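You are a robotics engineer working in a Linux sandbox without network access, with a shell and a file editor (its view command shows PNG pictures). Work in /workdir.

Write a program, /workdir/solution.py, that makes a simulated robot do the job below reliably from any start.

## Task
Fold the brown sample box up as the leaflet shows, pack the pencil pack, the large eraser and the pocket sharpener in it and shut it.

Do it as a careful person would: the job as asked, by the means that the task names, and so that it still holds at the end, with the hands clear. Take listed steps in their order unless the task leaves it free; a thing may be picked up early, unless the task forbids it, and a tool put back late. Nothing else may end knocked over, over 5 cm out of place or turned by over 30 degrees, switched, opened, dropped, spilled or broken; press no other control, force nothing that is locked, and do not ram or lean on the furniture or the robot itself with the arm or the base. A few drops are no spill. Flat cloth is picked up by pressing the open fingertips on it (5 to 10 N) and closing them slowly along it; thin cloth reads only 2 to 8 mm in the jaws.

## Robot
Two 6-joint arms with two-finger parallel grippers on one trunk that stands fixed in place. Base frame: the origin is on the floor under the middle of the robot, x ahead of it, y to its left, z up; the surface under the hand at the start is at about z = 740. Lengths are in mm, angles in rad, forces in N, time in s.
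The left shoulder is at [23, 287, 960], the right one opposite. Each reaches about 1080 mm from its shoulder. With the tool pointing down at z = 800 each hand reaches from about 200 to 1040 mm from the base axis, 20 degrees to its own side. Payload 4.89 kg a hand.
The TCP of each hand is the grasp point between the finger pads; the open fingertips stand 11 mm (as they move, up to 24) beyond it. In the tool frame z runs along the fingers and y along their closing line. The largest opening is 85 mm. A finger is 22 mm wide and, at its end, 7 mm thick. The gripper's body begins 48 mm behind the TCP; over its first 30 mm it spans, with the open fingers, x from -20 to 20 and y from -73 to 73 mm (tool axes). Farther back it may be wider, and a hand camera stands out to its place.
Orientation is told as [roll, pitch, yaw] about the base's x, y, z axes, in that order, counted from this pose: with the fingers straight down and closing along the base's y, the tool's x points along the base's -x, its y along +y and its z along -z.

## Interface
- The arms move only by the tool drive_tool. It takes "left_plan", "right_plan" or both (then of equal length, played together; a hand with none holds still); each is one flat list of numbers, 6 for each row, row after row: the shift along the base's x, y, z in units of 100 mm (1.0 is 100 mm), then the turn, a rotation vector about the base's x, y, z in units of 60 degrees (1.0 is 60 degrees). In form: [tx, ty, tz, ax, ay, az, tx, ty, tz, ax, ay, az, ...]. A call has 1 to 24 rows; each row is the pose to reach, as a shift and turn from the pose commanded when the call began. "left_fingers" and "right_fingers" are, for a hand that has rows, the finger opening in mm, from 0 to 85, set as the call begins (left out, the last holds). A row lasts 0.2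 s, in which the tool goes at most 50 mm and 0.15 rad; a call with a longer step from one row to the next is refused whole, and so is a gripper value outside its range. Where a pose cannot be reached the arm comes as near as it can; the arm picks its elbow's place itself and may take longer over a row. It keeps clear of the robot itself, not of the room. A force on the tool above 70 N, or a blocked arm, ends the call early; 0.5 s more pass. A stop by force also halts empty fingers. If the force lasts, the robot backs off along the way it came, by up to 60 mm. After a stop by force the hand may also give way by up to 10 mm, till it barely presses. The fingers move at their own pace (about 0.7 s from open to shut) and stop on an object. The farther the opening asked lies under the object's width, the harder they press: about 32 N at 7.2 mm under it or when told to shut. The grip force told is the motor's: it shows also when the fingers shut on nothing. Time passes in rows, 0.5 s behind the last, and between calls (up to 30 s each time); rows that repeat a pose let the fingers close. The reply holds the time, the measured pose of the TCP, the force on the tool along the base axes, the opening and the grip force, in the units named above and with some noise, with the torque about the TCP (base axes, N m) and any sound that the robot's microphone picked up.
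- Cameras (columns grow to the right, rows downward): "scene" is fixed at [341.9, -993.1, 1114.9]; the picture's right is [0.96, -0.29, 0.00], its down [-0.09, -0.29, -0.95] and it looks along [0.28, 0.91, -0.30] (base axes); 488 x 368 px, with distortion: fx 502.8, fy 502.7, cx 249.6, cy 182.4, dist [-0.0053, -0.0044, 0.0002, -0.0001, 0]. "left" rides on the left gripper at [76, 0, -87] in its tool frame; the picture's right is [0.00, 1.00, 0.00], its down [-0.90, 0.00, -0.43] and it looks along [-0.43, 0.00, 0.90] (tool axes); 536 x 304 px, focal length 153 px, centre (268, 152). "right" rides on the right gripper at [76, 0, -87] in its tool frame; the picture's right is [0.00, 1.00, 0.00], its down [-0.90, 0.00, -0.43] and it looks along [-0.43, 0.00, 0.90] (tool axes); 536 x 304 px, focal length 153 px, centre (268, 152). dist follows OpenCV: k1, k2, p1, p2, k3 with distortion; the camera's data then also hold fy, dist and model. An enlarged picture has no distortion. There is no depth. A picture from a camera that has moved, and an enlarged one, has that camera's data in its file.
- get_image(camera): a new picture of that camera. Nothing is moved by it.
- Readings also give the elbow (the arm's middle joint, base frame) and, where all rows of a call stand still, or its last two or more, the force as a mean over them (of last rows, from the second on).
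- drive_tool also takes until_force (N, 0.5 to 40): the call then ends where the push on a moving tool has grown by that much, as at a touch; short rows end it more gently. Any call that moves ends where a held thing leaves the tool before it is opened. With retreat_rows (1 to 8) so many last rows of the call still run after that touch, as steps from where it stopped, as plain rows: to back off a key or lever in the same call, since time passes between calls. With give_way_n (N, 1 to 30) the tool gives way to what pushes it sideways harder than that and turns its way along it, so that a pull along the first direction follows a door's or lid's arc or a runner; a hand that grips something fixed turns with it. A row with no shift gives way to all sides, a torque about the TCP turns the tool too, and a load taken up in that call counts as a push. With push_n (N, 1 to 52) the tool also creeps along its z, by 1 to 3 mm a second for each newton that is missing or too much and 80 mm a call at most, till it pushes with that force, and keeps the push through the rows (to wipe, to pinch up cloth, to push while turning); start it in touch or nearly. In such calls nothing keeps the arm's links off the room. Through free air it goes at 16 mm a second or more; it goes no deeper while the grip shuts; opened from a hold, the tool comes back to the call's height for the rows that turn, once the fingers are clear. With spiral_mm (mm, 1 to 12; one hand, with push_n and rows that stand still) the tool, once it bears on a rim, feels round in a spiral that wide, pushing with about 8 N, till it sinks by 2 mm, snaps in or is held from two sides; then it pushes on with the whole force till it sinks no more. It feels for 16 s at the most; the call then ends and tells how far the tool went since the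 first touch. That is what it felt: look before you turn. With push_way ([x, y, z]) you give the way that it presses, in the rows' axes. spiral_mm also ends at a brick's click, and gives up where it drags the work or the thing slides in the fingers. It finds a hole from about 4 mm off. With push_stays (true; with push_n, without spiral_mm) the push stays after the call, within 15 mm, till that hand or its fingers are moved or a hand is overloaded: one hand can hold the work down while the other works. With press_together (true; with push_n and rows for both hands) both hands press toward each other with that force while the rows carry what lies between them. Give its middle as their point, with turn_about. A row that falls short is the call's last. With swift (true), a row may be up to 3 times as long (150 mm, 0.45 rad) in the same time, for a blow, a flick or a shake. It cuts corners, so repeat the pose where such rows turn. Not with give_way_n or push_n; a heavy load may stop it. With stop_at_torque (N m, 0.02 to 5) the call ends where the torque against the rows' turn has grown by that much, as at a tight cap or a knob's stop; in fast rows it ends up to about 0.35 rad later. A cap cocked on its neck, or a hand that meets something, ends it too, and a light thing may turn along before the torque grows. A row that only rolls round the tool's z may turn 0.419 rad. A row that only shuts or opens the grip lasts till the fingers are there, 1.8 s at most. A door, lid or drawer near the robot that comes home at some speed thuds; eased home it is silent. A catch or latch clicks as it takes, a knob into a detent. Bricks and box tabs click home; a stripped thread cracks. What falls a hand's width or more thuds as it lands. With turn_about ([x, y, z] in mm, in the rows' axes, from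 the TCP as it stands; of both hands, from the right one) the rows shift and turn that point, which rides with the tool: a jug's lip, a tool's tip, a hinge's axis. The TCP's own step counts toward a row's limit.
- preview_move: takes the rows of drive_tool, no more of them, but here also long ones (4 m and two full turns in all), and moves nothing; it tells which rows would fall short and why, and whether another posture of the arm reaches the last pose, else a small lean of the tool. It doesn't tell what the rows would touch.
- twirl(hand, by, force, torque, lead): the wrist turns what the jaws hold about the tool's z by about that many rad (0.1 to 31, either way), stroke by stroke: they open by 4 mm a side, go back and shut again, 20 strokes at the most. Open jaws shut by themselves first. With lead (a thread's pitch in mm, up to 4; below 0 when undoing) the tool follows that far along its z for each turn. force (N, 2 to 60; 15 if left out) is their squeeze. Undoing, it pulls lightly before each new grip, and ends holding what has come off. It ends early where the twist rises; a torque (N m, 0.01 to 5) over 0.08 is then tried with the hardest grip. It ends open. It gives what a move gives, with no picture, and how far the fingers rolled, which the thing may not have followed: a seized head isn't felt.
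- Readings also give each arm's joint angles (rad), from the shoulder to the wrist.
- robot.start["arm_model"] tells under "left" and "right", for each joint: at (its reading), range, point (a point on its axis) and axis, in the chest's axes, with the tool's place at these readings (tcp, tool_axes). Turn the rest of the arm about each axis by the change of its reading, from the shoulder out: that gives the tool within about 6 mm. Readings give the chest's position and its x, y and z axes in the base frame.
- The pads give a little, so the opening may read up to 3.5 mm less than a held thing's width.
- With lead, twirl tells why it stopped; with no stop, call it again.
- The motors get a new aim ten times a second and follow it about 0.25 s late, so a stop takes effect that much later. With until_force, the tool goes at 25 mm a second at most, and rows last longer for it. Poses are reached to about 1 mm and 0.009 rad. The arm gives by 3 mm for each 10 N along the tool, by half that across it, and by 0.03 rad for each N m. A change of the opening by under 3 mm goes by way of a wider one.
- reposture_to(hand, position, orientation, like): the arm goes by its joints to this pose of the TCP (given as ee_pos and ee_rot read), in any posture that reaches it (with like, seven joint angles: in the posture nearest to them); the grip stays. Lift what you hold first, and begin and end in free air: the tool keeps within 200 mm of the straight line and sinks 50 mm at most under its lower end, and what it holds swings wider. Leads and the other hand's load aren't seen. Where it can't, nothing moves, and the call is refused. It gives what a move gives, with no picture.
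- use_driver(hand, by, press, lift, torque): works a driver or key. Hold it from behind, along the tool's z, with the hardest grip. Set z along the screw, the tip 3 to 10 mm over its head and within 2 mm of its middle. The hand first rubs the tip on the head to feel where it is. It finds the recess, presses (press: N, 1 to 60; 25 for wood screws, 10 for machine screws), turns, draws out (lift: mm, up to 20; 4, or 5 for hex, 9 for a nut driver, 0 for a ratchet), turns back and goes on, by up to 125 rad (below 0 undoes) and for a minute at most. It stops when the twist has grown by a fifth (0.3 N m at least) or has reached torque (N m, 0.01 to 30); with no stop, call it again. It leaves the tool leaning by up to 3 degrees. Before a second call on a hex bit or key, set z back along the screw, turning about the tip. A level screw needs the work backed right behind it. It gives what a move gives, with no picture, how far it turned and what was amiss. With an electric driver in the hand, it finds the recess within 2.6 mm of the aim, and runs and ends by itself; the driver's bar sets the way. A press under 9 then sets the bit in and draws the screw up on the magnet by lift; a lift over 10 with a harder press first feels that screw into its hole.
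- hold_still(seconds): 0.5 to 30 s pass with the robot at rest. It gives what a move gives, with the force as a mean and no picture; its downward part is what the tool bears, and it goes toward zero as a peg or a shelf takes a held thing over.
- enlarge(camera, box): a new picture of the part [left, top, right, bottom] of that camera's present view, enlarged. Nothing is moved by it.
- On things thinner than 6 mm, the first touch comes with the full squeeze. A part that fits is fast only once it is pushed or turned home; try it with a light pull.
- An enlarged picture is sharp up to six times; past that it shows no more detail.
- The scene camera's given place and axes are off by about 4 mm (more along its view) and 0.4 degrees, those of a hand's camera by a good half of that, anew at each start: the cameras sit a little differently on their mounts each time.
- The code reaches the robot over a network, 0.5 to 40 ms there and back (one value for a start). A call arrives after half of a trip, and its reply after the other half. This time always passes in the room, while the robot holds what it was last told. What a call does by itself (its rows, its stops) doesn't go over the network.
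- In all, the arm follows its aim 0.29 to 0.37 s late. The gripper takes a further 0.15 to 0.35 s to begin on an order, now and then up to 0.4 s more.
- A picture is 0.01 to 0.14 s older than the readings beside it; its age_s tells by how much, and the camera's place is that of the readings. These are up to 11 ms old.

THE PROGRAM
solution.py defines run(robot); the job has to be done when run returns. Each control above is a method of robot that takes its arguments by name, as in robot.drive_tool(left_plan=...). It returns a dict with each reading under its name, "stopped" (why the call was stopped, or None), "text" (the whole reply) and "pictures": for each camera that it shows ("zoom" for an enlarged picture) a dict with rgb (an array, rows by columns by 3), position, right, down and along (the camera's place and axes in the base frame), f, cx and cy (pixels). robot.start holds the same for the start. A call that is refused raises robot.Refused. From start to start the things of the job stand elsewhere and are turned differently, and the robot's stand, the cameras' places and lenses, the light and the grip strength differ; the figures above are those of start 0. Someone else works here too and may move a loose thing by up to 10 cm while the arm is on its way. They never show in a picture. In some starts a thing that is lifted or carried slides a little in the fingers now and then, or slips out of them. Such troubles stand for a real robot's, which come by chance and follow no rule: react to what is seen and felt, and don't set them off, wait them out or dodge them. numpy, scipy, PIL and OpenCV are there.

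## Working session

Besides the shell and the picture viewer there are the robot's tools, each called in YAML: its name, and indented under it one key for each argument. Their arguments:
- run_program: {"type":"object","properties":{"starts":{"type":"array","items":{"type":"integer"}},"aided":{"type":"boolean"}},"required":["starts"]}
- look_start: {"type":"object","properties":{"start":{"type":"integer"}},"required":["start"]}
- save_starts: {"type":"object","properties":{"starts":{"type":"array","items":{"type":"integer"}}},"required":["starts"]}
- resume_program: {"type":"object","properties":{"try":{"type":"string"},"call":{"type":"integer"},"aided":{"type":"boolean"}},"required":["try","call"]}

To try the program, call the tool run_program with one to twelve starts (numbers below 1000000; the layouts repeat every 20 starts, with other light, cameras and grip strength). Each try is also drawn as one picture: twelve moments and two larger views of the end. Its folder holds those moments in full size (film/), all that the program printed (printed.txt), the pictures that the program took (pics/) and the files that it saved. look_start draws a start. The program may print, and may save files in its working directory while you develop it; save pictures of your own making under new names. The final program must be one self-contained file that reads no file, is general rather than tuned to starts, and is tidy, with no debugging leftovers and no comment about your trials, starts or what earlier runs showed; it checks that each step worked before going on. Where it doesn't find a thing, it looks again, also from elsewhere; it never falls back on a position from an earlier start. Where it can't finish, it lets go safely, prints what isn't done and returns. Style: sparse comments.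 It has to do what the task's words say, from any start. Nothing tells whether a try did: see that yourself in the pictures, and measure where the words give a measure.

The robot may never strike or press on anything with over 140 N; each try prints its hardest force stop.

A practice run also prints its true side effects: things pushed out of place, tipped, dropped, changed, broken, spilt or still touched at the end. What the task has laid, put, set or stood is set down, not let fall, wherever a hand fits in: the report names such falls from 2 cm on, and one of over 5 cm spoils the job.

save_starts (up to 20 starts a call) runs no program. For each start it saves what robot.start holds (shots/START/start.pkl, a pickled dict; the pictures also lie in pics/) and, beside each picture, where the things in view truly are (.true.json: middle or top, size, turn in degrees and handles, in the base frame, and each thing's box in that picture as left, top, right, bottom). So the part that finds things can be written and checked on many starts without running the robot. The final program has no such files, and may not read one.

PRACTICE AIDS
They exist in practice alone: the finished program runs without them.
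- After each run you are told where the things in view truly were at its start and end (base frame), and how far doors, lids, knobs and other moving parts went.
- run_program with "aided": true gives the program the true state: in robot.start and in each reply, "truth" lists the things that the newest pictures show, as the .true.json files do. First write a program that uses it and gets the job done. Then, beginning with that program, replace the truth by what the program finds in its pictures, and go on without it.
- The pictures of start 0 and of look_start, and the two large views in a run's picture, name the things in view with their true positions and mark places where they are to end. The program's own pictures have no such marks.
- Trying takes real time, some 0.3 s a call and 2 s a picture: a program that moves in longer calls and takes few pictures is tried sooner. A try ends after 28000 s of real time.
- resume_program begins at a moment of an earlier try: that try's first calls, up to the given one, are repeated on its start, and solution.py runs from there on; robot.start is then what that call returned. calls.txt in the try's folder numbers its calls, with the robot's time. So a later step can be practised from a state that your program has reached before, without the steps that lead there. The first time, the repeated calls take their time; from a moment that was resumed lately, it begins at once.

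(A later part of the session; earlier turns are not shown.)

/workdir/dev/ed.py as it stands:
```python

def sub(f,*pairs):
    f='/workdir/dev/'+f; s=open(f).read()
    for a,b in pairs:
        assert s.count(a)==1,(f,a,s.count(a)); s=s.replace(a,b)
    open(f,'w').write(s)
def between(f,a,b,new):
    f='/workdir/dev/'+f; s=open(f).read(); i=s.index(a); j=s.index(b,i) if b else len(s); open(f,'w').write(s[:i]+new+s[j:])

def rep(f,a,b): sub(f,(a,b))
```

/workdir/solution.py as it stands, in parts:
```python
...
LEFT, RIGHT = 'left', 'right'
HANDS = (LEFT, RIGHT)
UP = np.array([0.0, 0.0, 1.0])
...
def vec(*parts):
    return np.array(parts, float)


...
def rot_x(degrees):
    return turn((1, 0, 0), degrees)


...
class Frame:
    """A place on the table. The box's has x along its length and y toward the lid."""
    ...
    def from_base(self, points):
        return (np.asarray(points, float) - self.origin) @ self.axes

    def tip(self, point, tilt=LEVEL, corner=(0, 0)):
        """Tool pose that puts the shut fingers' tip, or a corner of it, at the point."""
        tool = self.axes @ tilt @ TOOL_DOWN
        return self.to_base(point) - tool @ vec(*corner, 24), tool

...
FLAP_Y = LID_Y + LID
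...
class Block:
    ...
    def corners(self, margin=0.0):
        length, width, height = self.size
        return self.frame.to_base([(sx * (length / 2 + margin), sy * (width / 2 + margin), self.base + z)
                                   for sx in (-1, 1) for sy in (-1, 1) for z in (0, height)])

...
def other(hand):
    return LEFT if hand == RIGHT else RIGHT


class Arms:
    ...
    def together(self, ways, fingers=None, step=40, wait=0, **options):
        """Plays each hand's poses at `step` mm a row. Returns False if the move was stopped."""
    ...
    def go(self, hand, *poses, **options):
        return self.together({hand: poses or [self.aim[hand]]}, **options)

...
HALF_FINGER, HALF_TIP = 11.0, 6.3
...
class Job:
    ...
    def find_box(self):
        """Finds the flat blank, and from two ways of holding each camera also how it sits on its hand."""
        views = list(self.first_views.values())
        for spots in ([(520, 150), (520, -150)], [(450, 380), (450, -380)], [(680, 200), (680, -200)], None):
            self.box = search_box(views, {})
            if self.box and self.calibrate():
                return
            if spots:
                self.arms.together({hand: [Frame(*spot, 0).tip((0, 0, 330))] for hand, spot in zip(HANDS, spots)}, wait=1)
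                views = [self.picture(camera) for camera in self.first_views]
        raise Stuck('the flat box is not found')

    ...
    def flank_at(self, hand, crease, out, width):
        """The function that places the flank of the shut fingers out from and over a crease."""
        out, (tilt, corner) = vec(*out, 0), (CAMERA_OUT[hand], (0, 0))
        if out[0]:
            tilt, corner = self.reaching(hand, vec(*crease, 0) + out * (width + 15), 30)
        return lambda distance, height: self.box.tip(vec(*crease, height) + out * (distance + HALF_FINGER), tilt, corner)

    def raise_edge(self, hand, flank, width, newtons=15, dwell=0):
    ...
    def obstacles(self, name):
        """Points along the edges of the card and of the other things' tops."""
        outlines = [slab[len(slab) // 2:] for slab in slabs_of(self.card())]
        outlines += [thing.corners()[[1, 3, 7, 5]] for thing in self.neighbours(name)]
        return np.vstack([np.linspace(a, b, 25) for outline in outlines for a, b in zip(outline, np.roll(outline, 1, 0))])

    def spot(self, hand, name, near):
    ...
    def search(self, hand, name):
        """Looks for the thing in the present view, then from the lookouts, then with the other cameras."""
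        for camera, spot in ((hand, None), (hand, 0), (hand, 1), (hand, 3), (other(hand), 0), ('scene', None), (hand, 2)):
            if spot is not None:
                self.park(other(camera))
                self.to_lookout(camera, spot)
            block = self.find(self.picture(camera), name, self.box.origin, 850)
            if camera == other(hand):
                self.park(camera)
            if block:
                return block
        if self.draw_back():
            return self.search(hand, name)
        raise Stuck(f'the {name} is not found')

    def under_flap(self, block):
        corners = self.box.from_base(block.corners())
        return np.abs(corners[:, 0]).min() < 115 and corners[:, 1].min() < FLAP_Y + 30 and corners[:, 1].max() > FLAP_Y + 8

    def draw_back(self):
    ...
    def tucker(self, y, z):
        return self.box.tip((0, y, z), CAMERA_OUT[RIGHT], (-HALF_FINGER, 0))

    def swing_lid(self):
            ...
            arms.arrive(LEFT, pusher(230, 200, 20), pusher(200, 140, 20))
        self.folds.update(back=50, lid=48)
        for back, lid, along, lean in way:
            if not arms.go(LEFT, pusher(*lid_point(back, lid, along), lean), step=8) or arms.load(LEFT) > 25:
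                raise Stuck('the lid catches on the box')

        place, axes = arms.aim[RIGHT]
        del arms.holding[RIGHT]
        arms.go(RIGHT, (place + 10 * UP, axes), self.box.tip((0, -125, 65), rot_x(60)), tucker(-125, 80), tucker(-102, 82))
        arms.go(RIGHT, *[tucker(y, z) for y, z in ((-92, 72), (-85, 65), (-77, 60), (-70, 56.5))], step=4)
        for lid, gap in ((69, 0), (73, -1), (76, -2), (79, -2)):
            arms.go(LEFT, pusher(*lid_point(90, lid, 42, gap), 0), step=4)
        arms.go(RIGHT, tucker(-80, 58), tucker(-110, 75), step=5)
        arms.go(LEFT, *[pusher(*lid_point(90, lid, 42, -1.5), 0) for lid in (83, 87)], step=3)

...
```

```bash
cd /workdir/dev; python3 - <<'E'
from ed import rep as sub
def anysub(old,new):
    for i in range(6):
        if old in open(f'm{i}.py').read(): return sub(f'm{i}.py',old,new)
    raise SystemExit('missing '+old)
anysub("""                self.arms.together({hand: [Frame(*spot, 0).tip((0, 0, 330))] for hand, spot in zip(HANDS, spots)}, wait=1)
""","""                ways = {hand: [Frame(*spot, 0).tip((0, 0, 330))] for hand, spot in zip(HANDS, spots)}
                self.arms.together(ways, wait=1)
""")
anysub("""        return lambda distance, height: self.box.tip(vec(*crease, height) + out * (distance + HALF_FINGER), tilt, corner)
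""","""        return lambda away, height: self.box.tip(vec(*crease, height) + out * (away + HALF_FINGER), tilt, corner)
""")
anysub("""        return np.vstack([np.linspace(a, b, 25) for outline in outlines for a, b in zip(outline, np.roll(outline, 1, 0))])
""","""        return np.vstack([np.linspace(a, b, 25) for ring in outlines for a, b in zip(ring, np.roll(ring, 1, 0))])
""")
anysub("""        for camera, spot in ((hand, None), (hand, 0), (hand, 1), (hand, 3), (other(hand), 0), ('scene', None), (hand, 2)):
""","""        looks = (hand, None), (hand, 0), (hand, 1), (hand, 3), (other(hand), 0), ('scene', None), (hand, 2)
        for camera, spot in looks:
""")
anysub("""        corners = self.box.from_base(block.corners())
        return np.abs(corners[:, 0]).min() < 115 and corners[:, 1].min() < FLAP_Y + 30 and corners[:, 1].max() > FLAP_Y + 8
""","""        x, y, _ = self.box.from_base(block.corners()).T
        return np.abs(x).min() < 115 and y.min() < FLAP_Y + 30 and y.max() > FLAP_Y + 8
""")
anysub("""        arms.go(RIGHT, (place + 10 * UP, axes), self.box.tip((0, -125, 65), rot_x(60)), tucker(-125, 80), tucker(-102, 82))
""","""        arms.go(RIGHT, (place + 10 * UP, axes), self.box.tip((0, -125, 65), rot_x(60)),
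                tucker(-125, 80), tucker(-102, 82))
""")
E
cd ..; dev/B final; awk 'length>120{print NR": "length}' solution.py; cp solution.py dev/final_v6.py; md5sum solution.py; tail -25 solution.py
```

```text
38dc70ff5e40148a8289ce328b61f3eb  solution.py
            self.let_go()
            for hand in HANDS:
                self.park(hand)
            self.look(RIGHT)


def run(robot):
    job = Job(robot)
    steps = [('finding the box', job.find_box),
             ('folding the sides', job.fold_sides),
             ('folding the ears', job.fold_ears),
             ('folding and locking the front wall', job.fold_front),
             ('folding the back wall', job.fold_back),
             ("folding the lid's wings and flap", job.fold_lid),
             ('packing the pencil pack', lambda: job.pack('pencil pack', RIGHT, (0, 42, 0))),
             ('packing the eraser', lambda: job.pack('eraser', LEFT, (-45, -22, 90))),
             ('packing the sharpener', lambda: job.pack('sharpener', LEFT, (20, -22, 90))),
             ('shutting the lid', job.shut)]
    for number, (_, step) in enumerate(steps):
        try:
            job.persist(step)
        except (Stuck, robot.Refused) as trouble:
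            print(f'Stopped: {trouble}. Not done:', '; '.join(name for name, _ in steps[number:]))
            break
    job.let_go()
```

run_program:
  starts: [200,301,402,504,605,708,811,913,1014,1116,1217,1319]
  aided: false

```text
start 200: the program ran to its end; ended at 658 s after 355 calls; force stops 0; side effects: none; picture: runs/066_start200/film.png
truly, at the start (base frame, mm): brown sample box middle [554.0, -138.0, 741.0], turned -26.0 degrees; pencil pack middle [634.0, -451.0, 748.0], turned 51.0 degrees; brown sample box inside top [555.0, -137.0, 743.0], turned -26.0 degrees; large eraser middle [681.0, 202.0, 748.0], turned 160.0 degrees; pocket sharpener middle [596.0, 320.0, 749.0], turned -20.0 degrees; brown sample box wall top middle [496.0, -258.0, 741.0], turned to -0.0 degrees (shut 90.0, open 0.0); brown sample box inner wall middle [484.0, -282.0, 741.0], turned to -0.0 degrees (shut 90.0, open 0.0); brown sample box front wall middle [508.0, -233.0, 741.0], turned to -0.0 degrees (shut 90.0, open 0.0); brown sample box right front ear middle [631.0, -295.0, 741.0], turned to -0.0 degrees (shut 90.0, open 0.0); brown sample box left lid wing middle [531.0, 106.0, 741.0], turned to 0.0 degrees (shut 90.0, open 0.0); brown sample box right side middle [679.0, -199.0, 741.0], turned to 0.0 degrees (shut 90.0, open 0.0); brown sample box left front ear middle [383.0, -175.0, 741.0], turned to -0.0 degrees (shut 90.0, open 0.0); brown sample box lid flap middle [686.0, 134.0, 741.0], turned to 0.0 degrees (shut 90.0, open 0.0); brown sample box left side middle [430.0, -78.0, 741.0], turned to 0.0 degrees (shut 90.0, open 0.0); brown sample box left back ear middle [476.0, 17.0, 741.0], turned to 0.0 degrees (shut 90.0,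 open 0.0); brown sample box lid middle [644.0, 47.0, 741.0], turned to 0.0 degrees (shut 90.0, open 0.0)
truly, at the end (base frame, mm): brown sample box middle [556.0, -142.0, 741.0], turned -26.0 degrees; pencil pack middle [574.0, -104.0, 751.0], turned -26.0 degrees; brown sample box inside top [557.0, -140.0, 743.0], turned -26.0 degrees; large eraser middle [506.0, -143.0, 751.0], turned 64.0 degrees; pocket sharpener middle [563.0, -172.0, 752.0], turned -116.0 degrees; brown sample box wall top middle [522.0, -213.0, 790.0], turned to 83.9 degrees (shut 90.0, open 0.0); brown sample box lid flap middle [526.0, -206.0, 770.0], turned to 87.5 degrees (shut 90.0, open 0.0); brown sample box front wall middle [521.0, -216.0, 766.0], turned to 89.5 degrees (shut 90.0, open 0.0); brown sample box inner wall middle [524.0, -209.0, 767.0], turned to 96.0 degrees (shut 90.0, open 0.0); brown sample box lid middle [559.0, -136.0, 790.0], turned to 91.4 degrees (shut 90.0, open 0.0); brown sample box left front ear middle [446.0, -176.0, 766.0], turned to 89.6 degrees (shut 90.0, open 0.0); brown sample box right front ear middle [599.0, -249.0, 766.0], turned to 89.6 degrees (shut 90.0, open 0.0); brown sample box back wall middle [592.0, -68.0, 766.0], turned to 88.5 degrees (shut 90.0, open 0.0); brown sample box left lid wing middle [459.0, -92.0, 771.0], turned to 91.4 degrees (shut 90.0, open 0.0); brown sample box right lid wing middle [657.0, -187.0, 771.0], turned to 88.0 degrees (shut 90.0, open 0.0); brown sample box left side middle [453.0, -92.0, 766.0], turned to 89.1 degrees (shut 90.0, open 0.0)
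truly, parts that move: brown sample box wall top turns from 90 (shut) to 0 (open) degrees: -0 at the start, -0 to 84.5 on the way, 83.9 at the end; brown sample box inner wall turns from 90 (shut) to 0 (open) degrees: -0 at the start, -0.1 to 125 on the way, 96 at the end; brown sample box front wall turns from 90 (shut) to 0 (open) degrees: -0 at the start, -0.3 to 90.7 on the way, 89.5 at the end; brown sample box right front ear turns from 90 (shut) to 0 (open) degrees: -0 at the start, -27.9 to 156.4 on the way, 89.6 at the end; brown sample box left lid wing turns from 90 (shut) to 0 (open) degrees: 0 at the start, 0 to 155.6 on the way, 91.4 at the end; brown sample box right side turns from 90 (shut) to 0 (open) degrees: 0 at the start, 0 to 146.2 on the way, 89.1 at the end; brown sample box left front ear turns from 90 (shut) to 0 (open) degrees: -0 at the start, -20.5 to 158.9 on the way, 89.6 at the end; brown sample box lid flap turns from 90 (shut) to 0 (open) degrees: 0 at the start, 0 to 100.2 on the way, 87.5 at the end

start 301: the program ran to its end; ended at 689 s after 371 calls; force stops 0; side effects: none; picture: runs/066_start301/film.png
truly, at the start (base frame, mm): brown sample box middle [626.0, -71.0, 741.0], turned 24.0 degrees; pencil pack middle [685.0, -406.0, 748.0], turned -9.0 degrees; brown sample box inside top [625.0, -69.0, 743.0], turned 24.0 degrees; large eraser middle [756.0, 338.0, 748.0], turned 166.0 degrees; pocket sharpener middle [607.0, 297.0, 749.0], turned -49.0 degrees; brown sample box left front ear middle [543.0, -225.0, 741.0], turned to -0.0 degrees (shut 90.0, open 0.0); brown sample box wall top middle [680.0, -193.0, 741.0], turned to -0.0 degrees (shut 90.0, open 0.0); brown sample box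 front wall middle [669.0, -168.0, 741.0], turned to -0.0 degrees (shut 90.0, open 0.0); brown sample box inner wall middle [691.0, -217.0, 741.0], turned to -0.0 degrees (shut 90.0, open 0.0); brown sample box right lid wing middle [658.0, 172.0, 741.0], turned to 0.0 degrees (shut 90.0, open 0.0); brown sample box left side middle [500.0, -127.0, 741.0], turned to 0.0 degrees (shut 90.0, open 0.0); brown sample box right back ear middle [710.0, 81.0, 741.0], turned to 0.0 degrees (shut 90.0, open 0.0); brown sample box lid flap middle [504.0, 205.0, 741.0], turned to 0.0 degrees (shut 90.0, open 0.0); brown sample box lid middle [543.0, 118.0, 741.0], turned to -0.0 degrees (shut 90.0, open 0.0); brown sample box left back ear middle [457.0, -31.0, 741.0], turned to 0.0 degrees (shut 90.0, open 0.0); brown sample box right front ear middle [796.0, -113.0, 741.0], turned to -0.0 degrees (shut 90.0, open 0.0)
truly, at the end (base frame, mm): brown sample box middle [631.0, -75.0, 741.0], turned 23.0 degrees; brown sample box inside top [630.0, -73.0, 743.0], turned 23.0 degrees; large eraser middle [596.0, -114.0, 751.0], turned 113.0 degrees; pocket sharpener middle [656.0, -88.0, 752.0], turned -68.0 degrees; brown sample box wall top middle [661.0, -147.0, 790.0], turned to 88.4 degrees (shut 90.0, open 0.0); brown sample box lid flap middle [658.0, -140.0, 769.0], turned to 86.5 degrees (shut 90.0, open 0.0); brown sample box front wall middle [662.0, -150.0, 766.0], turned to 89.4 degrees (shut 90.0, open 0.0); brown sample box inner wall middle [660.0, -144.0, 766.0], turned to 91.9 degrees (shut 90.0, open 0.0); brown sample box lid middle [628.0, -69.0, 789.0], turned to 92.0 degrees (shut 90.0, open 0.0); brown sample box right front ear middle [739.0, -114.0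, 766.0], turned to 89.6 degrees (shut 90.0, open 0.0); brown sample box back wall middle [599.0, 1.0, 766.0], turned to 88.1 degrees (shut 90.0, open 0.0); brown sample box left lid wing middle [528.0, -114.0, 771.0], turned to 90.3 degrees (shut 90.0, open 0.0); brown sample box right lid wing middle [730.0, -29.0, 771.0], turned to 89.8 degrees (shut 90.0, open 0.0); brown sample box left side middle [525.0, -119.0, 766.0], turned to 89.2 degrees (shut 90.0, open 0.0); brown sample box right side middle [736.0, -31.0, 766.0], turned to 89.2 degrees (shut 90.0, open 0.0); brown sample box right back ear middle [681.0, 31.0, 766.0], turned to 89.4 degrees (shut 90.0, open 0.0)
truly, parts that move: brown sample box left front ear turns from 90 (shut) to 0 (open) degrees: -0 at the start, -22 to 163.9 on the way, 89.6 at the end; brown sample box wall top turns from 90 (shut) to 0 (open) degrees: -0 at the start, -0 to 88.6 on the way, 88.4 at the end; brown sample box front wall turns from 90 (shut) to 0 (open) degrees: -0 at the start, -0.3 to 90.9 on the way, 89.4 at the end; brown sample box inner wall turns from 90 (shut) to 0 (open) degrees: -0 at the start, -0 to 124 on the way, 91.9 at the end; brown sample box right lid wing turns from 90 (shut) to 0 (open) degrees: 0 at the start, 0 to 153.1 on the way, 89.8 at the end; brown sample box left side turns from 90 (shut) to 0 (open) degrees: 0 at the start, 0 to 144 on the way, 89.2 at the end; brown sample box right back ear turns from 90 (shut) to 0 (open) degrees: 0 at the start, -20.4 to 156.4 on the way, 89.4 at the end; brown sample box lid flap turns from 90 (shut) to 0 (open) degrees: 0 at the start, 0 to 102.2 on the way, 86.5 at the end

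start 402: the program ran to its end; ended at 665 s after 358 calls; force stops 0; side effects: none; picture: runs/066_start402/film.png
truly, at the start (base frame, mm): brown sample box middle [649.0, -95.0, 741.0], turned 15.0 degrees; pencil pack middle [735.0, -382.0, 748.0], turned -60.0 degrees; brown sample box inside top [648.0, -93.0, 743.0], turned 15.0 degrees; large eraser middle [714.0, 289.0, 748.0], turned -96.0 degrees; pocket sharpener middle [889.0, 319.0, 749.0], turned -155.0 degrees; brown sample box lid flap middle [568.0, 197.0, 741.0], turned to 0.0 degrees (shut 90.0, open 0.0); brown sample box lid middle [594.0, 104.0, 741.0], turned to -0.0 degrees (shut 90.0, open 0.0); brown sample box right lid wing middle [716.0, 141.0, 741.0], turned to 0.0 degrees (shut 90.0, open 0.0); brown sample box left front ear middle [544.0, -235.0, 741.0], turned to -0.0 degrees (shut 90.0, open 0.0); brown sample box left lid wing middle [470.0, 73.0, 741.0], turned to 0.0 degrees (shut 90.0, open 0.0); brown sample box back wall middle [621.0, 7.0, 741.0], turned to -0.0 degrees (shut 90.0, open 0.0); brown sample box right back ear middle [754.0, 44.0, 741.0], turned to 0.0 degrees (shut 90.0, open 0.0); brown sample box inner wall middle [691.0, -249.0, 741.0], turned to -0.0 degrees (shut 90.0, open 0.0); brown sample box wall top middle [684.0, -223.0, 741.0], turned to -0.0 degrees (shut 90.0, open 0.0); brown sample box left side middle [516.0, -131.0, 741.0], turned to 0.0 degrees (shut 90.0, open 0.0); brown sample box front wall middle [677.0, -197.0, 741.0], turned to -0.0 degrees (shut 90.0, open 0.0)
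truly, at the end (base frame, mm): brown sample box middle [653.0, -105.0, 741.0], turned 14.0 degrees; pencil pack middle [644.0, -63.0, 751.0], turned 14.0 degrees; brown sample box inside top [653.0, -103.0, 743.0], turned 14.0 degrees; large eraser middle [615.0, -137.0, 751.0], turned -76.0 degrees; pocket sharpener middle [679.0, -121.0, 752.0], turned 104.0 degrees; brown sample box wall top middle [671.0, -181.0, 790.0], turned to 85.6 degrees (shut 90.0, open 0.0); brown sample box lid flap middle [670.0, -174.0, 770.0], turned to 86.8 degrees (shut 90.0, open 0.0); brown sample box front wall middle [672.0, -184.0, 766.0], turned to 89.5 degrees (shut 90.0, open 0.0); brown sample box inner wall middle [671.0, -178.0, 766.0], turned to 94.7 degrees (shut 90.0, open 0.0); brown sample box lid middle [651.0, -98.0, 789.0], turned to 91.8 degrees (shut 90.0, open 0.0); brown sample box right front ear middle [754.0, -161.0, 766.0], turned to 89.6 degrees (shut 90.0, open 0.0); brown sample box left front ear middle [589.0, -201.0, 766.0], turned to 89.6 degrees (shut 90.0, open 0.0); brown sample box back wall middle [633.0, -25.0, 766.0], turned to 88.2 degrees (shut 90.0, open 0.0); brown sample box right lid wing middle [759.0, -75.0, 771.0], turned to 88.8 degrees (shut 90.0, open 0.0); brown sample box left lid wing middle [546.0, -127.0, 771.0], turned to 90.5 degrees (shut 90.0, open 0.0); brown sample box right side middle [764.0, -78.0, 766.0], turned to 89.2 degrees (shut 90.0, open 0.0)
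truly, parts that move: brown sample box lid flap turns from 90 (shut) to 0 (open) degrees: 0 at the start, 0 to 102.5 on the way, 86.8 at the end; brown sample box lid turns from 90 (shut) to 0 (open) degrees: -0 at the start, -0.5 to 91.8 on the way, 91.8 at the end; brown sample box right lid wing turns from 90 (shut) to 0 (open) degrees: 0 at the start, 0 to 151.4 on the way, 88.8 at the end; brown sample box left front ear turns from 90 (shut) to 0 (open) degrees: -0 at the start, -24.4 to 155.5 on the way, 89.6 at the end; brown sample box left lid wing turns from 90 (shut) to 0 (open) degrees: 0 at the start, 0 to 154.1 on the way, 90.5 at the end; brown sample box back wall turns from 90 (shut) to 0 (open) degrees: -0 at the start, -0.3 to 90.5 on the way, 88.2 at the end; brown sample box right back ear turns from 90 (shut) to 0 (open) degrees: 0 at the start, -23.9 to 157.9 on the way, 89.4 at the end; brown sample box inner wall turns from 90 (shut) to 0 (open) degrees: -0 at the start, -0 to 127.3 on the way, 94.7 at the end

start 504: the program ran to its end; ended at 685 s after 364 calls; force stops 0; side effects: none; picture: runs/066_start504/film.png
truly, at the start (base frame, mm): brown sample box middle [650.0, -115.0, 741.0], turned 36.0 degrees; pencil pack middle [646.0, -436.0, 748.0], turned -131.0 degrees; brown sample box inside top [649.0, -113.0, 743.0], turned 36.0 degrees; large eraser middle [559.0, 291.0, 748.0], turned -149.0 degrees; pocket sharpener middle [851.0, 256.0, 749.0], turned -124.0 degrees; brown sample box inner wall middle [744.0, -244.0, 741.0], turned to -0.0 degrees (shut 90.0, open 0.0); brown sample box wall top middle [728.0, -222.0, 741.0], turned to -0.0 degrees (shut 90.0, open 0.0); brown sample box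 left front ear middle [601.0, -283.0, 741.0], turned to -0.0 degrees (shut 90.0, open 0.0); brown sample box front wall middle [712.0, -200.0, 741.0], turned to -0.0 degrees (shut 90.0, open 0.0); brown sample box lid flap middle [473.0, 130.0, 741.0], turned to 0.0 degrees (shut 90.0, open 0.0); brown sample box left side middle [538.0, -196.0, 741.0], turned to 0.0 degrees (shut 90.0, open 0.0); brown sample box right lid wing middle [631.0, 130.0, 741.0], turned to 0.0 degrees (shut 90.0, open 0.0); brown sample box right front ear middle [825.0, -121.0, 741.0], turned to -0.0 degrees (shut 90.0, open 0.0); brown sample box lid middle [529.0, 52.0, 741.0], turned to -0.0 degrees (shut 90.0, open 0.0); leaflet middle [978.0, -137.0, 873.0], turned -85.0 degrees; brown sample box right back ear middle [700.0, 52.0, 741.0], turned to 0.0 degrees (shut 90.0, open 0.0)
truly, at the end (base frame, mm): brown sample box middle [653.0, -118.0, 741.0], turned 35.0 degrees; pencil pack middle [629.0, -83.0, 751.0], turned -145.0 degrees; brown sample box inside top [652.0, -117.0, 743.0], turned 35.0 degrees; large eraser middle [628.0, -160.0, 751.0], turned 125.0 degrees; pocket sharpener middle [682.0, -124.0, 752.0], turned 125.0 degrees; brown sample box wall top middle [698.0, -183.0, 790.0], turned to 87.5 degrees (shut 90.0, open 0.0); brown sample box lid flap middle [694.0, -177.0, 769.0], turned to 86.7 degrees (shut 90.0, open 0.0); brown sample box front wall middle [700.0, -185.0, 766.0], turned to 89.5 degrees (shut 90.0, open 0.0); brown sample box inner wall middle [696.0, -180.0, 766.0], turned to 92.9 degrees (shut 90.0, open 0.0); brown sample box lid middle [649.0, -113.0, 789.0], turned to 91.8 degrees (shut 90.0, open 0.0); brown sample box right front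 ear middle [768.0, -134.0, 766.0], turned to 89.6 degrees (shut 90.0, open 0.0); brown sample box left front ear middle [628.0, -231.0, 766.0], turned to 89.6 degrees (shut 90.0, open 0.0); brown sample box back wall middle [606.0, -51.0, 766.0], turned to 88.3 degrees (shut 90.0, open 0.0); brown sample box right lid wing middle [741.0, -53.0, 771.0], turned to 89.0 degrees (shut 90.0, open 0.0); brown sample box left lid wing middle [562.0, -178.0, 771.0], turned to 91.1 degrees (shut 90.0, open 0.0); brown sample box right side middle [747.0, -53.0, 766.0], turned to 89.2 degrees (shut 90.0, open 0.0)
truly, parts that move: brown sample box inner wall turns from 90 (shut) to 0 (open) degrees: -0 at the start, -0.1 to 125.1 on the way, 92.9 at the end; brown sample box wall top turns from 90 (shut) to 0 (open) degrees: -0 at the start, -0 to 87.7 on the way, 87.5 at the end; brown sample box left front ear turns from 90 (shut) to 0 (open) degrees: -0 at the start, -20.7 to 157.5 on the way, 89.6 at the end; brown sample box front wall turns from 90 (shut) to 0 (open) degrees: -0 at the start, -0.3 to 90.7 on the way, 89.5 at the end; brown sample box lid flap turns from 90 (shut) to 0 (open) degrees: 0 at the start, 0 to 102.4 on the way, 86.7 at the end; brown sample box left side turns from 90 (shut) to 0 (open) degrees: 0 at the start, 0 to 143.6 on the way, 89.2 at the end; brown sample box right lid wing turns from 90 (shut) to 0 (open) degrees: 0 at the start, 0 to 151.9 on the way, 89 at the end; brown sample box right front ear turns from 90 (shut) to 0 (open) degrees: -0 at the start, -24.5 to 158.8 on the way, 89.6 at the end

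start 605: the program ran to its end; ended at 669 s after 363 calls; force stops 0; side effects: none; picture: runs/066_start605/film.png
truly, at the start (base frame, mm): brown sample box middle [582.0, -106.0, 741.0], turned -2.0 degrees; pencil pack middle [663.0, -465.0, 748.0], turned 130.0 degrees; brown sample box inside top [582.0, -104.0, 743.0], turned -2.0 degrees; large eraser middle [676.0, 293.0, 748.0], turned -175.0 degrees; pocket sharpener middle [885.0, 299.0, 749.0], turned 27.0 degrees; brown sample box lid flap middle [592.0, 197.0, 741.0], turned to 0.0 degrees (shut 90.0, open 0.0); brown sample box right lid wing middle [716.0, 100.0, 741.0], turned to 0.0 degrees (shut 90.0, open 0.0); brown sample box lid middle [588.0, 101.0, 741.0], turned to 0.0 degrees (shut 90.0, open 0.0); brown sample box right front ear middle [716.0, -217.0, 741.0], turned to -0.0 degrees (shut 90.0, open 0.0); brown sample box inner wall middle [576.0, -265.0, 741.0], turned to -0.0 degrees (shut 90.0, open 0.0); brown sample box wall top middle [577.0, -239.0, 741.0], turned to -0.0 degrees (shut 90.0, open 0.0); brown sample box front wall middle [578.0, -211.0, 741.0], turned to -0.0 degrees (shut 90.0, open 0.0); brown sample box left lid wing middle [461.0, 108.0, 741.0], turned to 0.0 degrees (shut 90.0, open 0.0); brown sample box right back ear middle [723.0, -5.0, 741.0], turned to 0.0 degrees (shut 90.0, open 0.0); brown sample box right side middle [720.0, -110.0, 741.0], turned to 0.0 degrees (shut 90.0, open 0.0); brown sample box back wall middle [585.0, 0.0, 741.0], turned to -0.0 degrees (shut 90.0, open 0.0)
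truly, at the end (base frame, mm): brown sample box middle [582.0, -109.0, 741.0], turned -2.0 degrees; brown sample box inside top [582.0, -107.0, 743.0], turned -2.0 degrees; large eraser middle [536.0, -128.0, 751.0], turned 89.0 degrees; pocket sharpener middle [603.0, -128.0, 752.0], turned -92.0 degrees; brown sample box wall top middle [580.0, -187.0, 790.0], turned to 84.4 degrees (shut 90.0, open 0.0); brown sample box lid flap middle [580.0, -179.0, 770.0], turned to 86.2 degrees (shut 90.0, open 0.0); brown sample box front wall middle [580.0, -190.0, 766.0], turned to 89.5 degrees (shut 90.0, open 0.0); brown sample box inner wall middle [580.0, -184.0, 767.0], turned to 96.0 degrees (shut 90.0, open 0.0); brown sample box lid middle [583.0, -102.0, 790.0], turned to 92.2 degrees (shut 90.0, open 0.0); brown sample box right front ear middle [665.0, -190.0, 766.0], turned to 89.6 degrees (shut 90.0, open 0.0); brown sample box back wall middle [585.0, -26.0, 766.0], turned to 87.6 degrees (shut 90.0, open 0.0); brown sample box right lid wing middle [692.0, -109.0, 771.0], turned to 90.4 degrees (shut 90.0, open 0.0); brown sample box left lid wing middle [474.0, -101.0, 771.0], turned to 91.4 degrees (shut 90.0, open 0.0); brown sample box right side middle [697.0, -113.0, 766.0], turned to 89.2 degrees (shut 90.0, open 0.0); brown sample box left side middle [468.0, -105.0, 766.0], turned to 89.2 degrees (shut 90.0, open 0.0); brown sample box right back ear middle [672.0, -33.0, 766.0], turned to 89.4 degrees (shut 90.0, open 0.0)
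truly, parts that move: brown sample box lid flap turns from 90 (shut) to 0 (open) degrees: 0 at the start, 0 to 103.8 on the way, 86.2 at the end; brown sample box right lid wing turns from 90 (shut) to 0 (open) degrees: 0 at the start, 0 to 154 on the way, 90.4 at the end; brown sample box lid turns from 90 (shut) to 0 (open) degrees: 0 at the start, -0.6 to 92.2 on the way, 92.2 at the end; brown sample box right front ear turns from 90 (shut) to 0 (open) degrees: -0 at the start, -23.5 to 157.3 on the way, 89.6 at the end; brown sample box inner wall turns from 90 (shut) to 0 (open) degrees: -0 at the start, -0.4 to 127.2 on the way, 96 at the end; brown sample box wall top turns from 90 (shut) to 0 (open) degrees: -0 at the start, -0 to 84.5 on the way, 84.4 at the end; brown sample box front wall turns from 90 (shut) to 0 (open) degrees: -0 at the start, -0.3 to 90.7 on the way, 89.5 at the end; brown sample box left lid wing turns from 90 (shut) to 0 (open) degrees: 0 at the start, 0 to 155.5 on the way, 91.4 at the end

start 708: the program ran to its end; ended at 687 s after 361 calls; force stops 0; side effects: none; picture: runs/066_start708/film.png
truly, at the start (base frame, mm): brown sample box middle [493.0, -74.0, 741.0], turned -4.0 degrees; pencil pack middle [582.0, -442.0, 748.0], turned -177.0 degrees; brown sample box inside top [494.0, -72.0, 743.0], turned -4.0 degrees; large eraser middle [358.0, 270.0, 748.0], turned -50.0 degrees; pocket sharpener middle [532.0, 366.0, 749.0], turned 10.0 degrees; brown sample box right front ear middle [623.0, -191.0, 741.0], turned to -0.0 degrees (shut 90.0, open 0.0); brown sample box right lid wing middle [636.0, 126.0, 741.0], turned to 0.0 degrees (shut 90.0, open 0.0); leaflet middle [818.0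, 7.0, 873.0], turned -79.0 degrees; brown sample box inner wall middle [482.0, -233.0, 741.0], turned to -0.0 degrees (shut 90.0, open 0.0); brown sample box wall top middle [484.0, -207.0, 741.0], turned to -0.0 degrees (shut 90.0, open 0.0); brown sample box lid flap middle [515.0, 228.0, 741.0], turned to 0.0 degrees (shut 90.0, open 0.0); brown sample box front wall middle [486.0, -179.0, 741.0], turned to -0.0 degrees (shut 90.0, open 0.0); brown sample box right side middle [631.0, -84.0, 741.0], turned to 0.0 degrees (shut 90.0, open 0.0); brown sample box lid middle [508.0, 132.0, 741.0], turned to 0.0 degrees (shut 90.0, open 0.0); brown sample box right back ear middle [639.0, 21.0, 741.0], turned to 0.0 degrees (shut 90.0, open 0.0); brown sample box back wall middle [501.0, 32.0, 741.0], turned to -0.0 degrees (shut 90.0, open 0.0)
truly, at the end (base frame, mm): brown sample box middle [496.0, -76.0, 741.0], turned -4.0 degrees; brown sample box inside top [496.0, -74.0, 743.0], turned -4.0 degrees; pocket sharpener middle [515.0, -101.0, 752.0], turned -94.0 degrees; brown sample box wall top middle [490.0, -154.0, 790.0], turned to 85.8 degrees (shut 90.0, open 0.0); brown sample box lid flap middle [491.0, -147.0, 770.0], turned to 86.3 degrees (shut 90.0, open 0.0); brown sample box front wall middle [490.0, -158.0, 766.0], turned to 89.5 degrees (shut 90.0, open 0.0); brown sample box inner wall middle [490.0, -151.0, 766.0], turned to 94.5 degrees (shut 90.0, open 0.0); brown sample box lid middle [497.0, -69.0, 789.0], turned to 92.2 degrees (shut 90.0, open 0.0); brown sample box right front ear middle [575.0, -161.0, 766.0], turned to 89.6 degrees (shut 90.0, open 0.0); brown sample box back wall middle [503.0, 6.0, 766.0], turned to 87.9 degrees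 (shut 90.0, open 0.0); brown sample box right lid wing middle [606.0, -81.0, 771.0], turned to 89.3 degrees (shut 90.0, open 0.0); brown sample box left lid wing middle [388.0, -64.0, 771.0], turned to 90.9 degrees (shut 90.0, open 0.0); brown sample box right side middle [610.0, -85.0, 766.0], turned to 89.2 degrees (shut 90.0, open 0.0); brown sample box left side middle [382.0, -67.0, 766.0], turned to 89.2 degrees (shut 90.0, open 0.0); brown sample box right back ear middle [589.0, -5.0, 766.0], turned to 89.4 degrees (shut 90.0, open 0.0); leaflet middle [818.0, 7.0, 873.0], turned -79.0 degrees
truly, parts that move: brown sample box right front ear turns from 90 (shut) to 0 (open) degrees: -0 at the start, -21.1 to 159.1 on the way, 89.6 at the end; brown sample box right lid wing turns from 90 (shut) to 0 (open) degrees: 0 at the start, 0 to 152.2 on the way, 89.3 at the end; brown sample box inner wall turns from 90 (shut) to 0 (open) degrees: -0 at the start, -1.2 to 125.3 on the way, 94.5 at the end; brown sample box wall top turns from 90 (shut) to 0 (open) degrees: -0 at the start, -0 to 86 on the way, 85.8 at the end; brown sample box lid flap turns from 90 (shut) to 0 (open) degrees: 0 at the start, 0 to 100.7 on the way, 86.3 at the end; brown sample box front wall turns from 90 (shut) to 0 (open) degrees: -0 at the start, -0.3 to 90.7 on the way, 89.5 at the end; brown sample box right side turns from 90 (shut) to 0 (open) degrees: 0 at the start, 0 to 143.8 on the way, 89.2 at the end; brown sample box lid turns from 90 (shut) to 0 (open) degrees: 0 at the start, -0.5 to 92.2 on the way, 92.2 at the end

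start 811: the program ran to its end; ended at 648 s after 361 calls; force stops 0; side effects: none; picture: runs/066_start811/film.png
truly, at the start (base frame, mm): brown sample box middle [705.0, -56.0, 741.0], turned 22.0 degrees; pencil pack middle [699.0, -368.0, 748.0], turned -169.0 degrees; brown sample box inside top [705.0, -55.0, 743.0], turned 22.0 degrees; large eraser middle [552.0, 289.0, 748.0], turned -175.0 degrees; pocket sharpener middle [647.0, 369.0, 749.0], turned 93.0 degrees; brown sample box left front ear middle [618.0, -208.0, 741.0], turned to -0.0 degrees (shut 90.0, open 0.0); brown sample box left side middle [577.0, -108.0, 741.0], turned to 0.0 degrees (shut 90.0, open 0.0); brown sample box front wall middle [745.0, -154.0, 741.0], turned to -0.0 degrees (shut 90.0, open 0.0); brown sample box wall top middle [756.0, -179.0, 741.0], turned to -0.0 degrees (shut 90.0, open 0.0); brown sample box inner wall middle [766.0, -204.0, 741.0], turned to -0.0 degrees (shut 90.0, open 0.0); brown sample box left back ear middle [538.0, -11.0, 741.0], turned to 0.0 degrees (shut 90.0, open 0.0); brown sample box lid flap middle [591.0, 224.0, 741.0], turned to 0.0 degrees (shut 90.0, open 0.0); brown sample box lid middle [627.0, 135.0, 741.0], turned to 0.0 degrees (shut 90.0, open 0.0); brown sample box left lid wing middle [508.0, 89.0, 741.0], turned to 0.0 degrees (shut 90.0, open 0.0); brown sample box back wall middle [665.0, 42.0, 741.0], turned to -0.0 degrees (shut 90.0, open 0.0); brown sample box right lid wing middle [745.0, 186.0, 741.0], turned to 0.0 degrees (shut 90.0, open 0.0)
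truly, at the end (base frame, mm): brown sample box middle [709.0, -62.0, 741.0], turned 21.0 degrees; pencil pack middle [694.0, -24.0, 751.0], turned -159.0 degrees; brown sample box inside top [708.0, -60.0, 743.0], turned 21.0 degrees; large eraser middle [675.0, -100.0, 751.0], turned 111.0 degrees; pocket sharpener middle [735.0, -74.0, 752.0], turned 111.0 degrees; brown sample box wall top middle [738.0, -135.0, 790.0], turned to 85.2 degrees (shut 90.0, open 0.0); brown sample box lid flap middle [735.0, -128.0, 770.0], turned to 87.4 degrees (shut 90.0, open 0.0); brown sample box front wall middle [739.0, -138.0, 766.0], turned to 89.5 degrees (shut 90.0, open 0.0); brown sample box inner wall middle [737.0, -132.0, 767.0], turned to 95.0 degrees (shut 90.0, open 0.0); brown sample box lid middle [707.0, -56.0, 789.0], turned to 91.4 degrees (shut 90.0, open 0.0); brown sample box left front ear middle [659.0, -166.0, 766.0], turned to 89.6 degrees (shut 90.0, open 0.0); brown sample box right front ear middle [817.0, -103.0, 766.0], turned to 89.6 degrees (shut 90.0, open 0.0); brown sample box back wall middle [679.0, 15.0, 766.0], turned to 88.6 degrees (shut 90.0, open 0.0); brown sample box left lid wing middle [606.0, -99.0, 771.0], turned to 90.9 degrees (shut 90.0, open 0.0); brown sample box right lid wing middle [810.0, -19.0, 771.0], turned to 90.0 degrees (shut 90.0, open 0.0); brown sample box left side middle [603.0, -103.0, 766.0], turned to 89.1 degrees (shut 90.0, open 0.0)
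truly, parts that move: brown sample box left front ear turns from 90 (shut) to 0 (open) degrees: -0 at the start, -20 to 156.3 on the way, 89.6 at the end; brown sample box left side turns from 90 (shut) to 0 (open) degrees: 0 at the start, 0 to 143.3 on the way, 89.1 at the end; brown sample box front wall turns from 90 (shut) to 0 (open) degrees: -0 at the start, -0.3 to 90.7 on the way, 89.5 at the end; brown sample box wall top turns from 90 (shut) to 0 (open) degrees: -0 at the start, -0 to 85.5 on the way, 85.2 at the end; brown sample box inner wall turns from 90 (shut) to 0 (open) degrees: -0 at the start, -0 to 124 on the way, 95 at the end; brown sample box left back ear turns from 90 (shut) to 0 (open) degrees: 0 at the start, -20 to 157.6 on the way, 89.5 at the end; brown sample box lid flap turns from 90 (shut) to 0 (open) degrees: 0 at the start, 0 to 100.5 on the way, 87.4 at the end; brown sample box lid turns from 90 (shut) to 0 (open) degrees: 0 at the start, -0.6 to 91.4 on the way, 91.4 at the end

start 913: the program ran to its end; ended at 673 s after 363 calls; force stops 0; side effects: none; picture: runs/066_start913/film.png
truly, at the start (base frame, mm): brown sample box middle [591.0, -110.0, 741.0], turned -3.0 degrees; pencil pack middle [549.0, -446.0, 748.0], turned -71.0 degrees; brown sample box inside top [591.0, -108.0, 743.0], turned -3.0 degrees; large eraser middle [765.0, 338.0, 748.0], turned 19.0 degrees; pocket sharpener middle [823.0, 262.0, 749.0], turned 12.0 degrees; brown sample box lid flap middle [609.0, 192.0, 741.0], turned to 0.0 degrees (shut 90.0, open 0.0); brown sample box lid middle [603.0, 96.0, 741.0], turned to 0.0 degrees (shut 90.0, open 0.0); brown sample box inner wall middle [582.0, -270.0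, 741.0], turned to -0.0 degrees (shut 90.0, open 0.0); brown sample box right lid wing middle [731.0, 91.0, 741.0], turned to 0.0 degrees (shut 90.0, open 0.0); brown sample box left lid wing middle [476.0, 106.0, 741.0], turned to 0.0 degrees (shut 90.0, open 0.0); brown sample box right front ear middle [723.0, -225.0, 741.0], turned to -0.0 degrees (shut 90.0, open 0.0); brown sample box wall top middle [584.0, -243.0, 741.0], turned to -0.0 degrees (shut 90.0, open 0.0); brown sample box front wall middle [585.0, -216.0, 741.0], turned to -0.0 degrees (shut 90.0, open 0.0); brown sample box back wall middle [597.0, -5.0, 741.0], turned to -0.0 degrees (shut 90.0, open 0.0); brown sample box right back ear middle [735.0, -13.0, 741.0], turned to 0.0 degrees (shut 90.0, open 0.0); brown sample box left back ear middle [460.0, 3.0, 741.0], turned to 0.0 degrees (shut 90.0, open 0.0)
truly, at the end (base frame, mm): brown sample box middle [591.0, -114.0, 741.0], turned -4.0 degrees; pencil pack middle [594.0, -72.0, 751.0], turned 176.0 degrees; brown sample box inside top [591.0, -112.0, 743.0], turned -4.0 degrees; large eraser middle [544.0, -133.0, 751.0], turned -94.0 degrees; pocket sharpener middle [608.0, -138.0, 752.0], turned -94.0 degrees; brown sample box wall top middle [586.0, -192.0, 790.0], turned to 85.7 degrees (shut 90.0, open 0.0); brown sample box lid flap middle [586.0, -185.0, 770.0], turned to 86.7 degrees (shut 90.0, open 0.0); brown sample box front wall middle [586.0, -196.0, 766.0], turned to 89.5 degrees (shut 90.0, open 0.0); brown sample box inner wall middle [586.0, -189.0, 766.0], turned to 94.6 degrees (shut 90.0, open 0.0); brown sample box lid middle [592.0, -108.0, 789.0], turned to 91.9 degrees (shut 90.0, open 0.0); brown sample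 box left front ear middle [501.0, -186.0, 766.0], turned to 89.6 degrees (shut 90.0, open 0.0); brown sample box right front ear middle [671.0, -198.0, 766.0], turned to 89.6 degrees (shut 90.0, open 0.0); brown sample box back wall middle [597.0, -32.0, 766.0], turned to 88.2 degrees (shut 90.0, open 0.0); brown sample box left lid wing middle [482.0, -103.0, 771.0], turned to 90.5 degrees (shut 90.0, open 0.0); brown sample box right lid wing middle [701.0, -118.0, 771.0], turned to 88.8 degrees (shut 90.0, open 0.0); brown sample box left side middle [477.0, -106.0, 766.0], turned to 89.2 degrees (shut 90.0, open 0.0)
truly, parts that move: brown sample box lid flap turns from 90 (shut) to 0 (open) degrees: 0 at the start, 0 to 102.3 on the way, 86.7 at the end; brown sample box lid turns from 90 (shut) to 0 (open) degrees: 0 at the start, -0.6 to 91.9 on the way, 91.9 at the end; brown sample box inner wall turns from 90 (shut) to 0 (open) degrees: -0 at the start, -0.1 to 126.2 on the way, 94.6 at the end; brown sample box right lid wing turns from 90 (shut) to 0 (open) degrees: 0 at the start, 0 to 151.5 on the way, 88.8 at the end; brown sample box left lid wing turns from 90 (shut) to 0 (open) degrees: 0 at the start, 0 to 154 on the way, 90.5 at the end; brown sample box right front ear turns from 90 (shut) to 0 (open) degrees: -0 at the start, -22.4 to 156.8 on the way, 89.6 at the end; brown sample box wall top turns from 90 (shut) to 0 (open) degrees: -0 at the start, -0 to 86 on the way, 85.7 at the end; brown sample box front wall turns from 90 (shut) to 0 (open) degrees: -0 at the start, -0.3 to 90.7 on the way, 89.5 at the end

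start 1014: the program ran to its end; ended at 650 s after 354 calls; force stops 0; side effects: none; picture: runs/066_start1014/film.png
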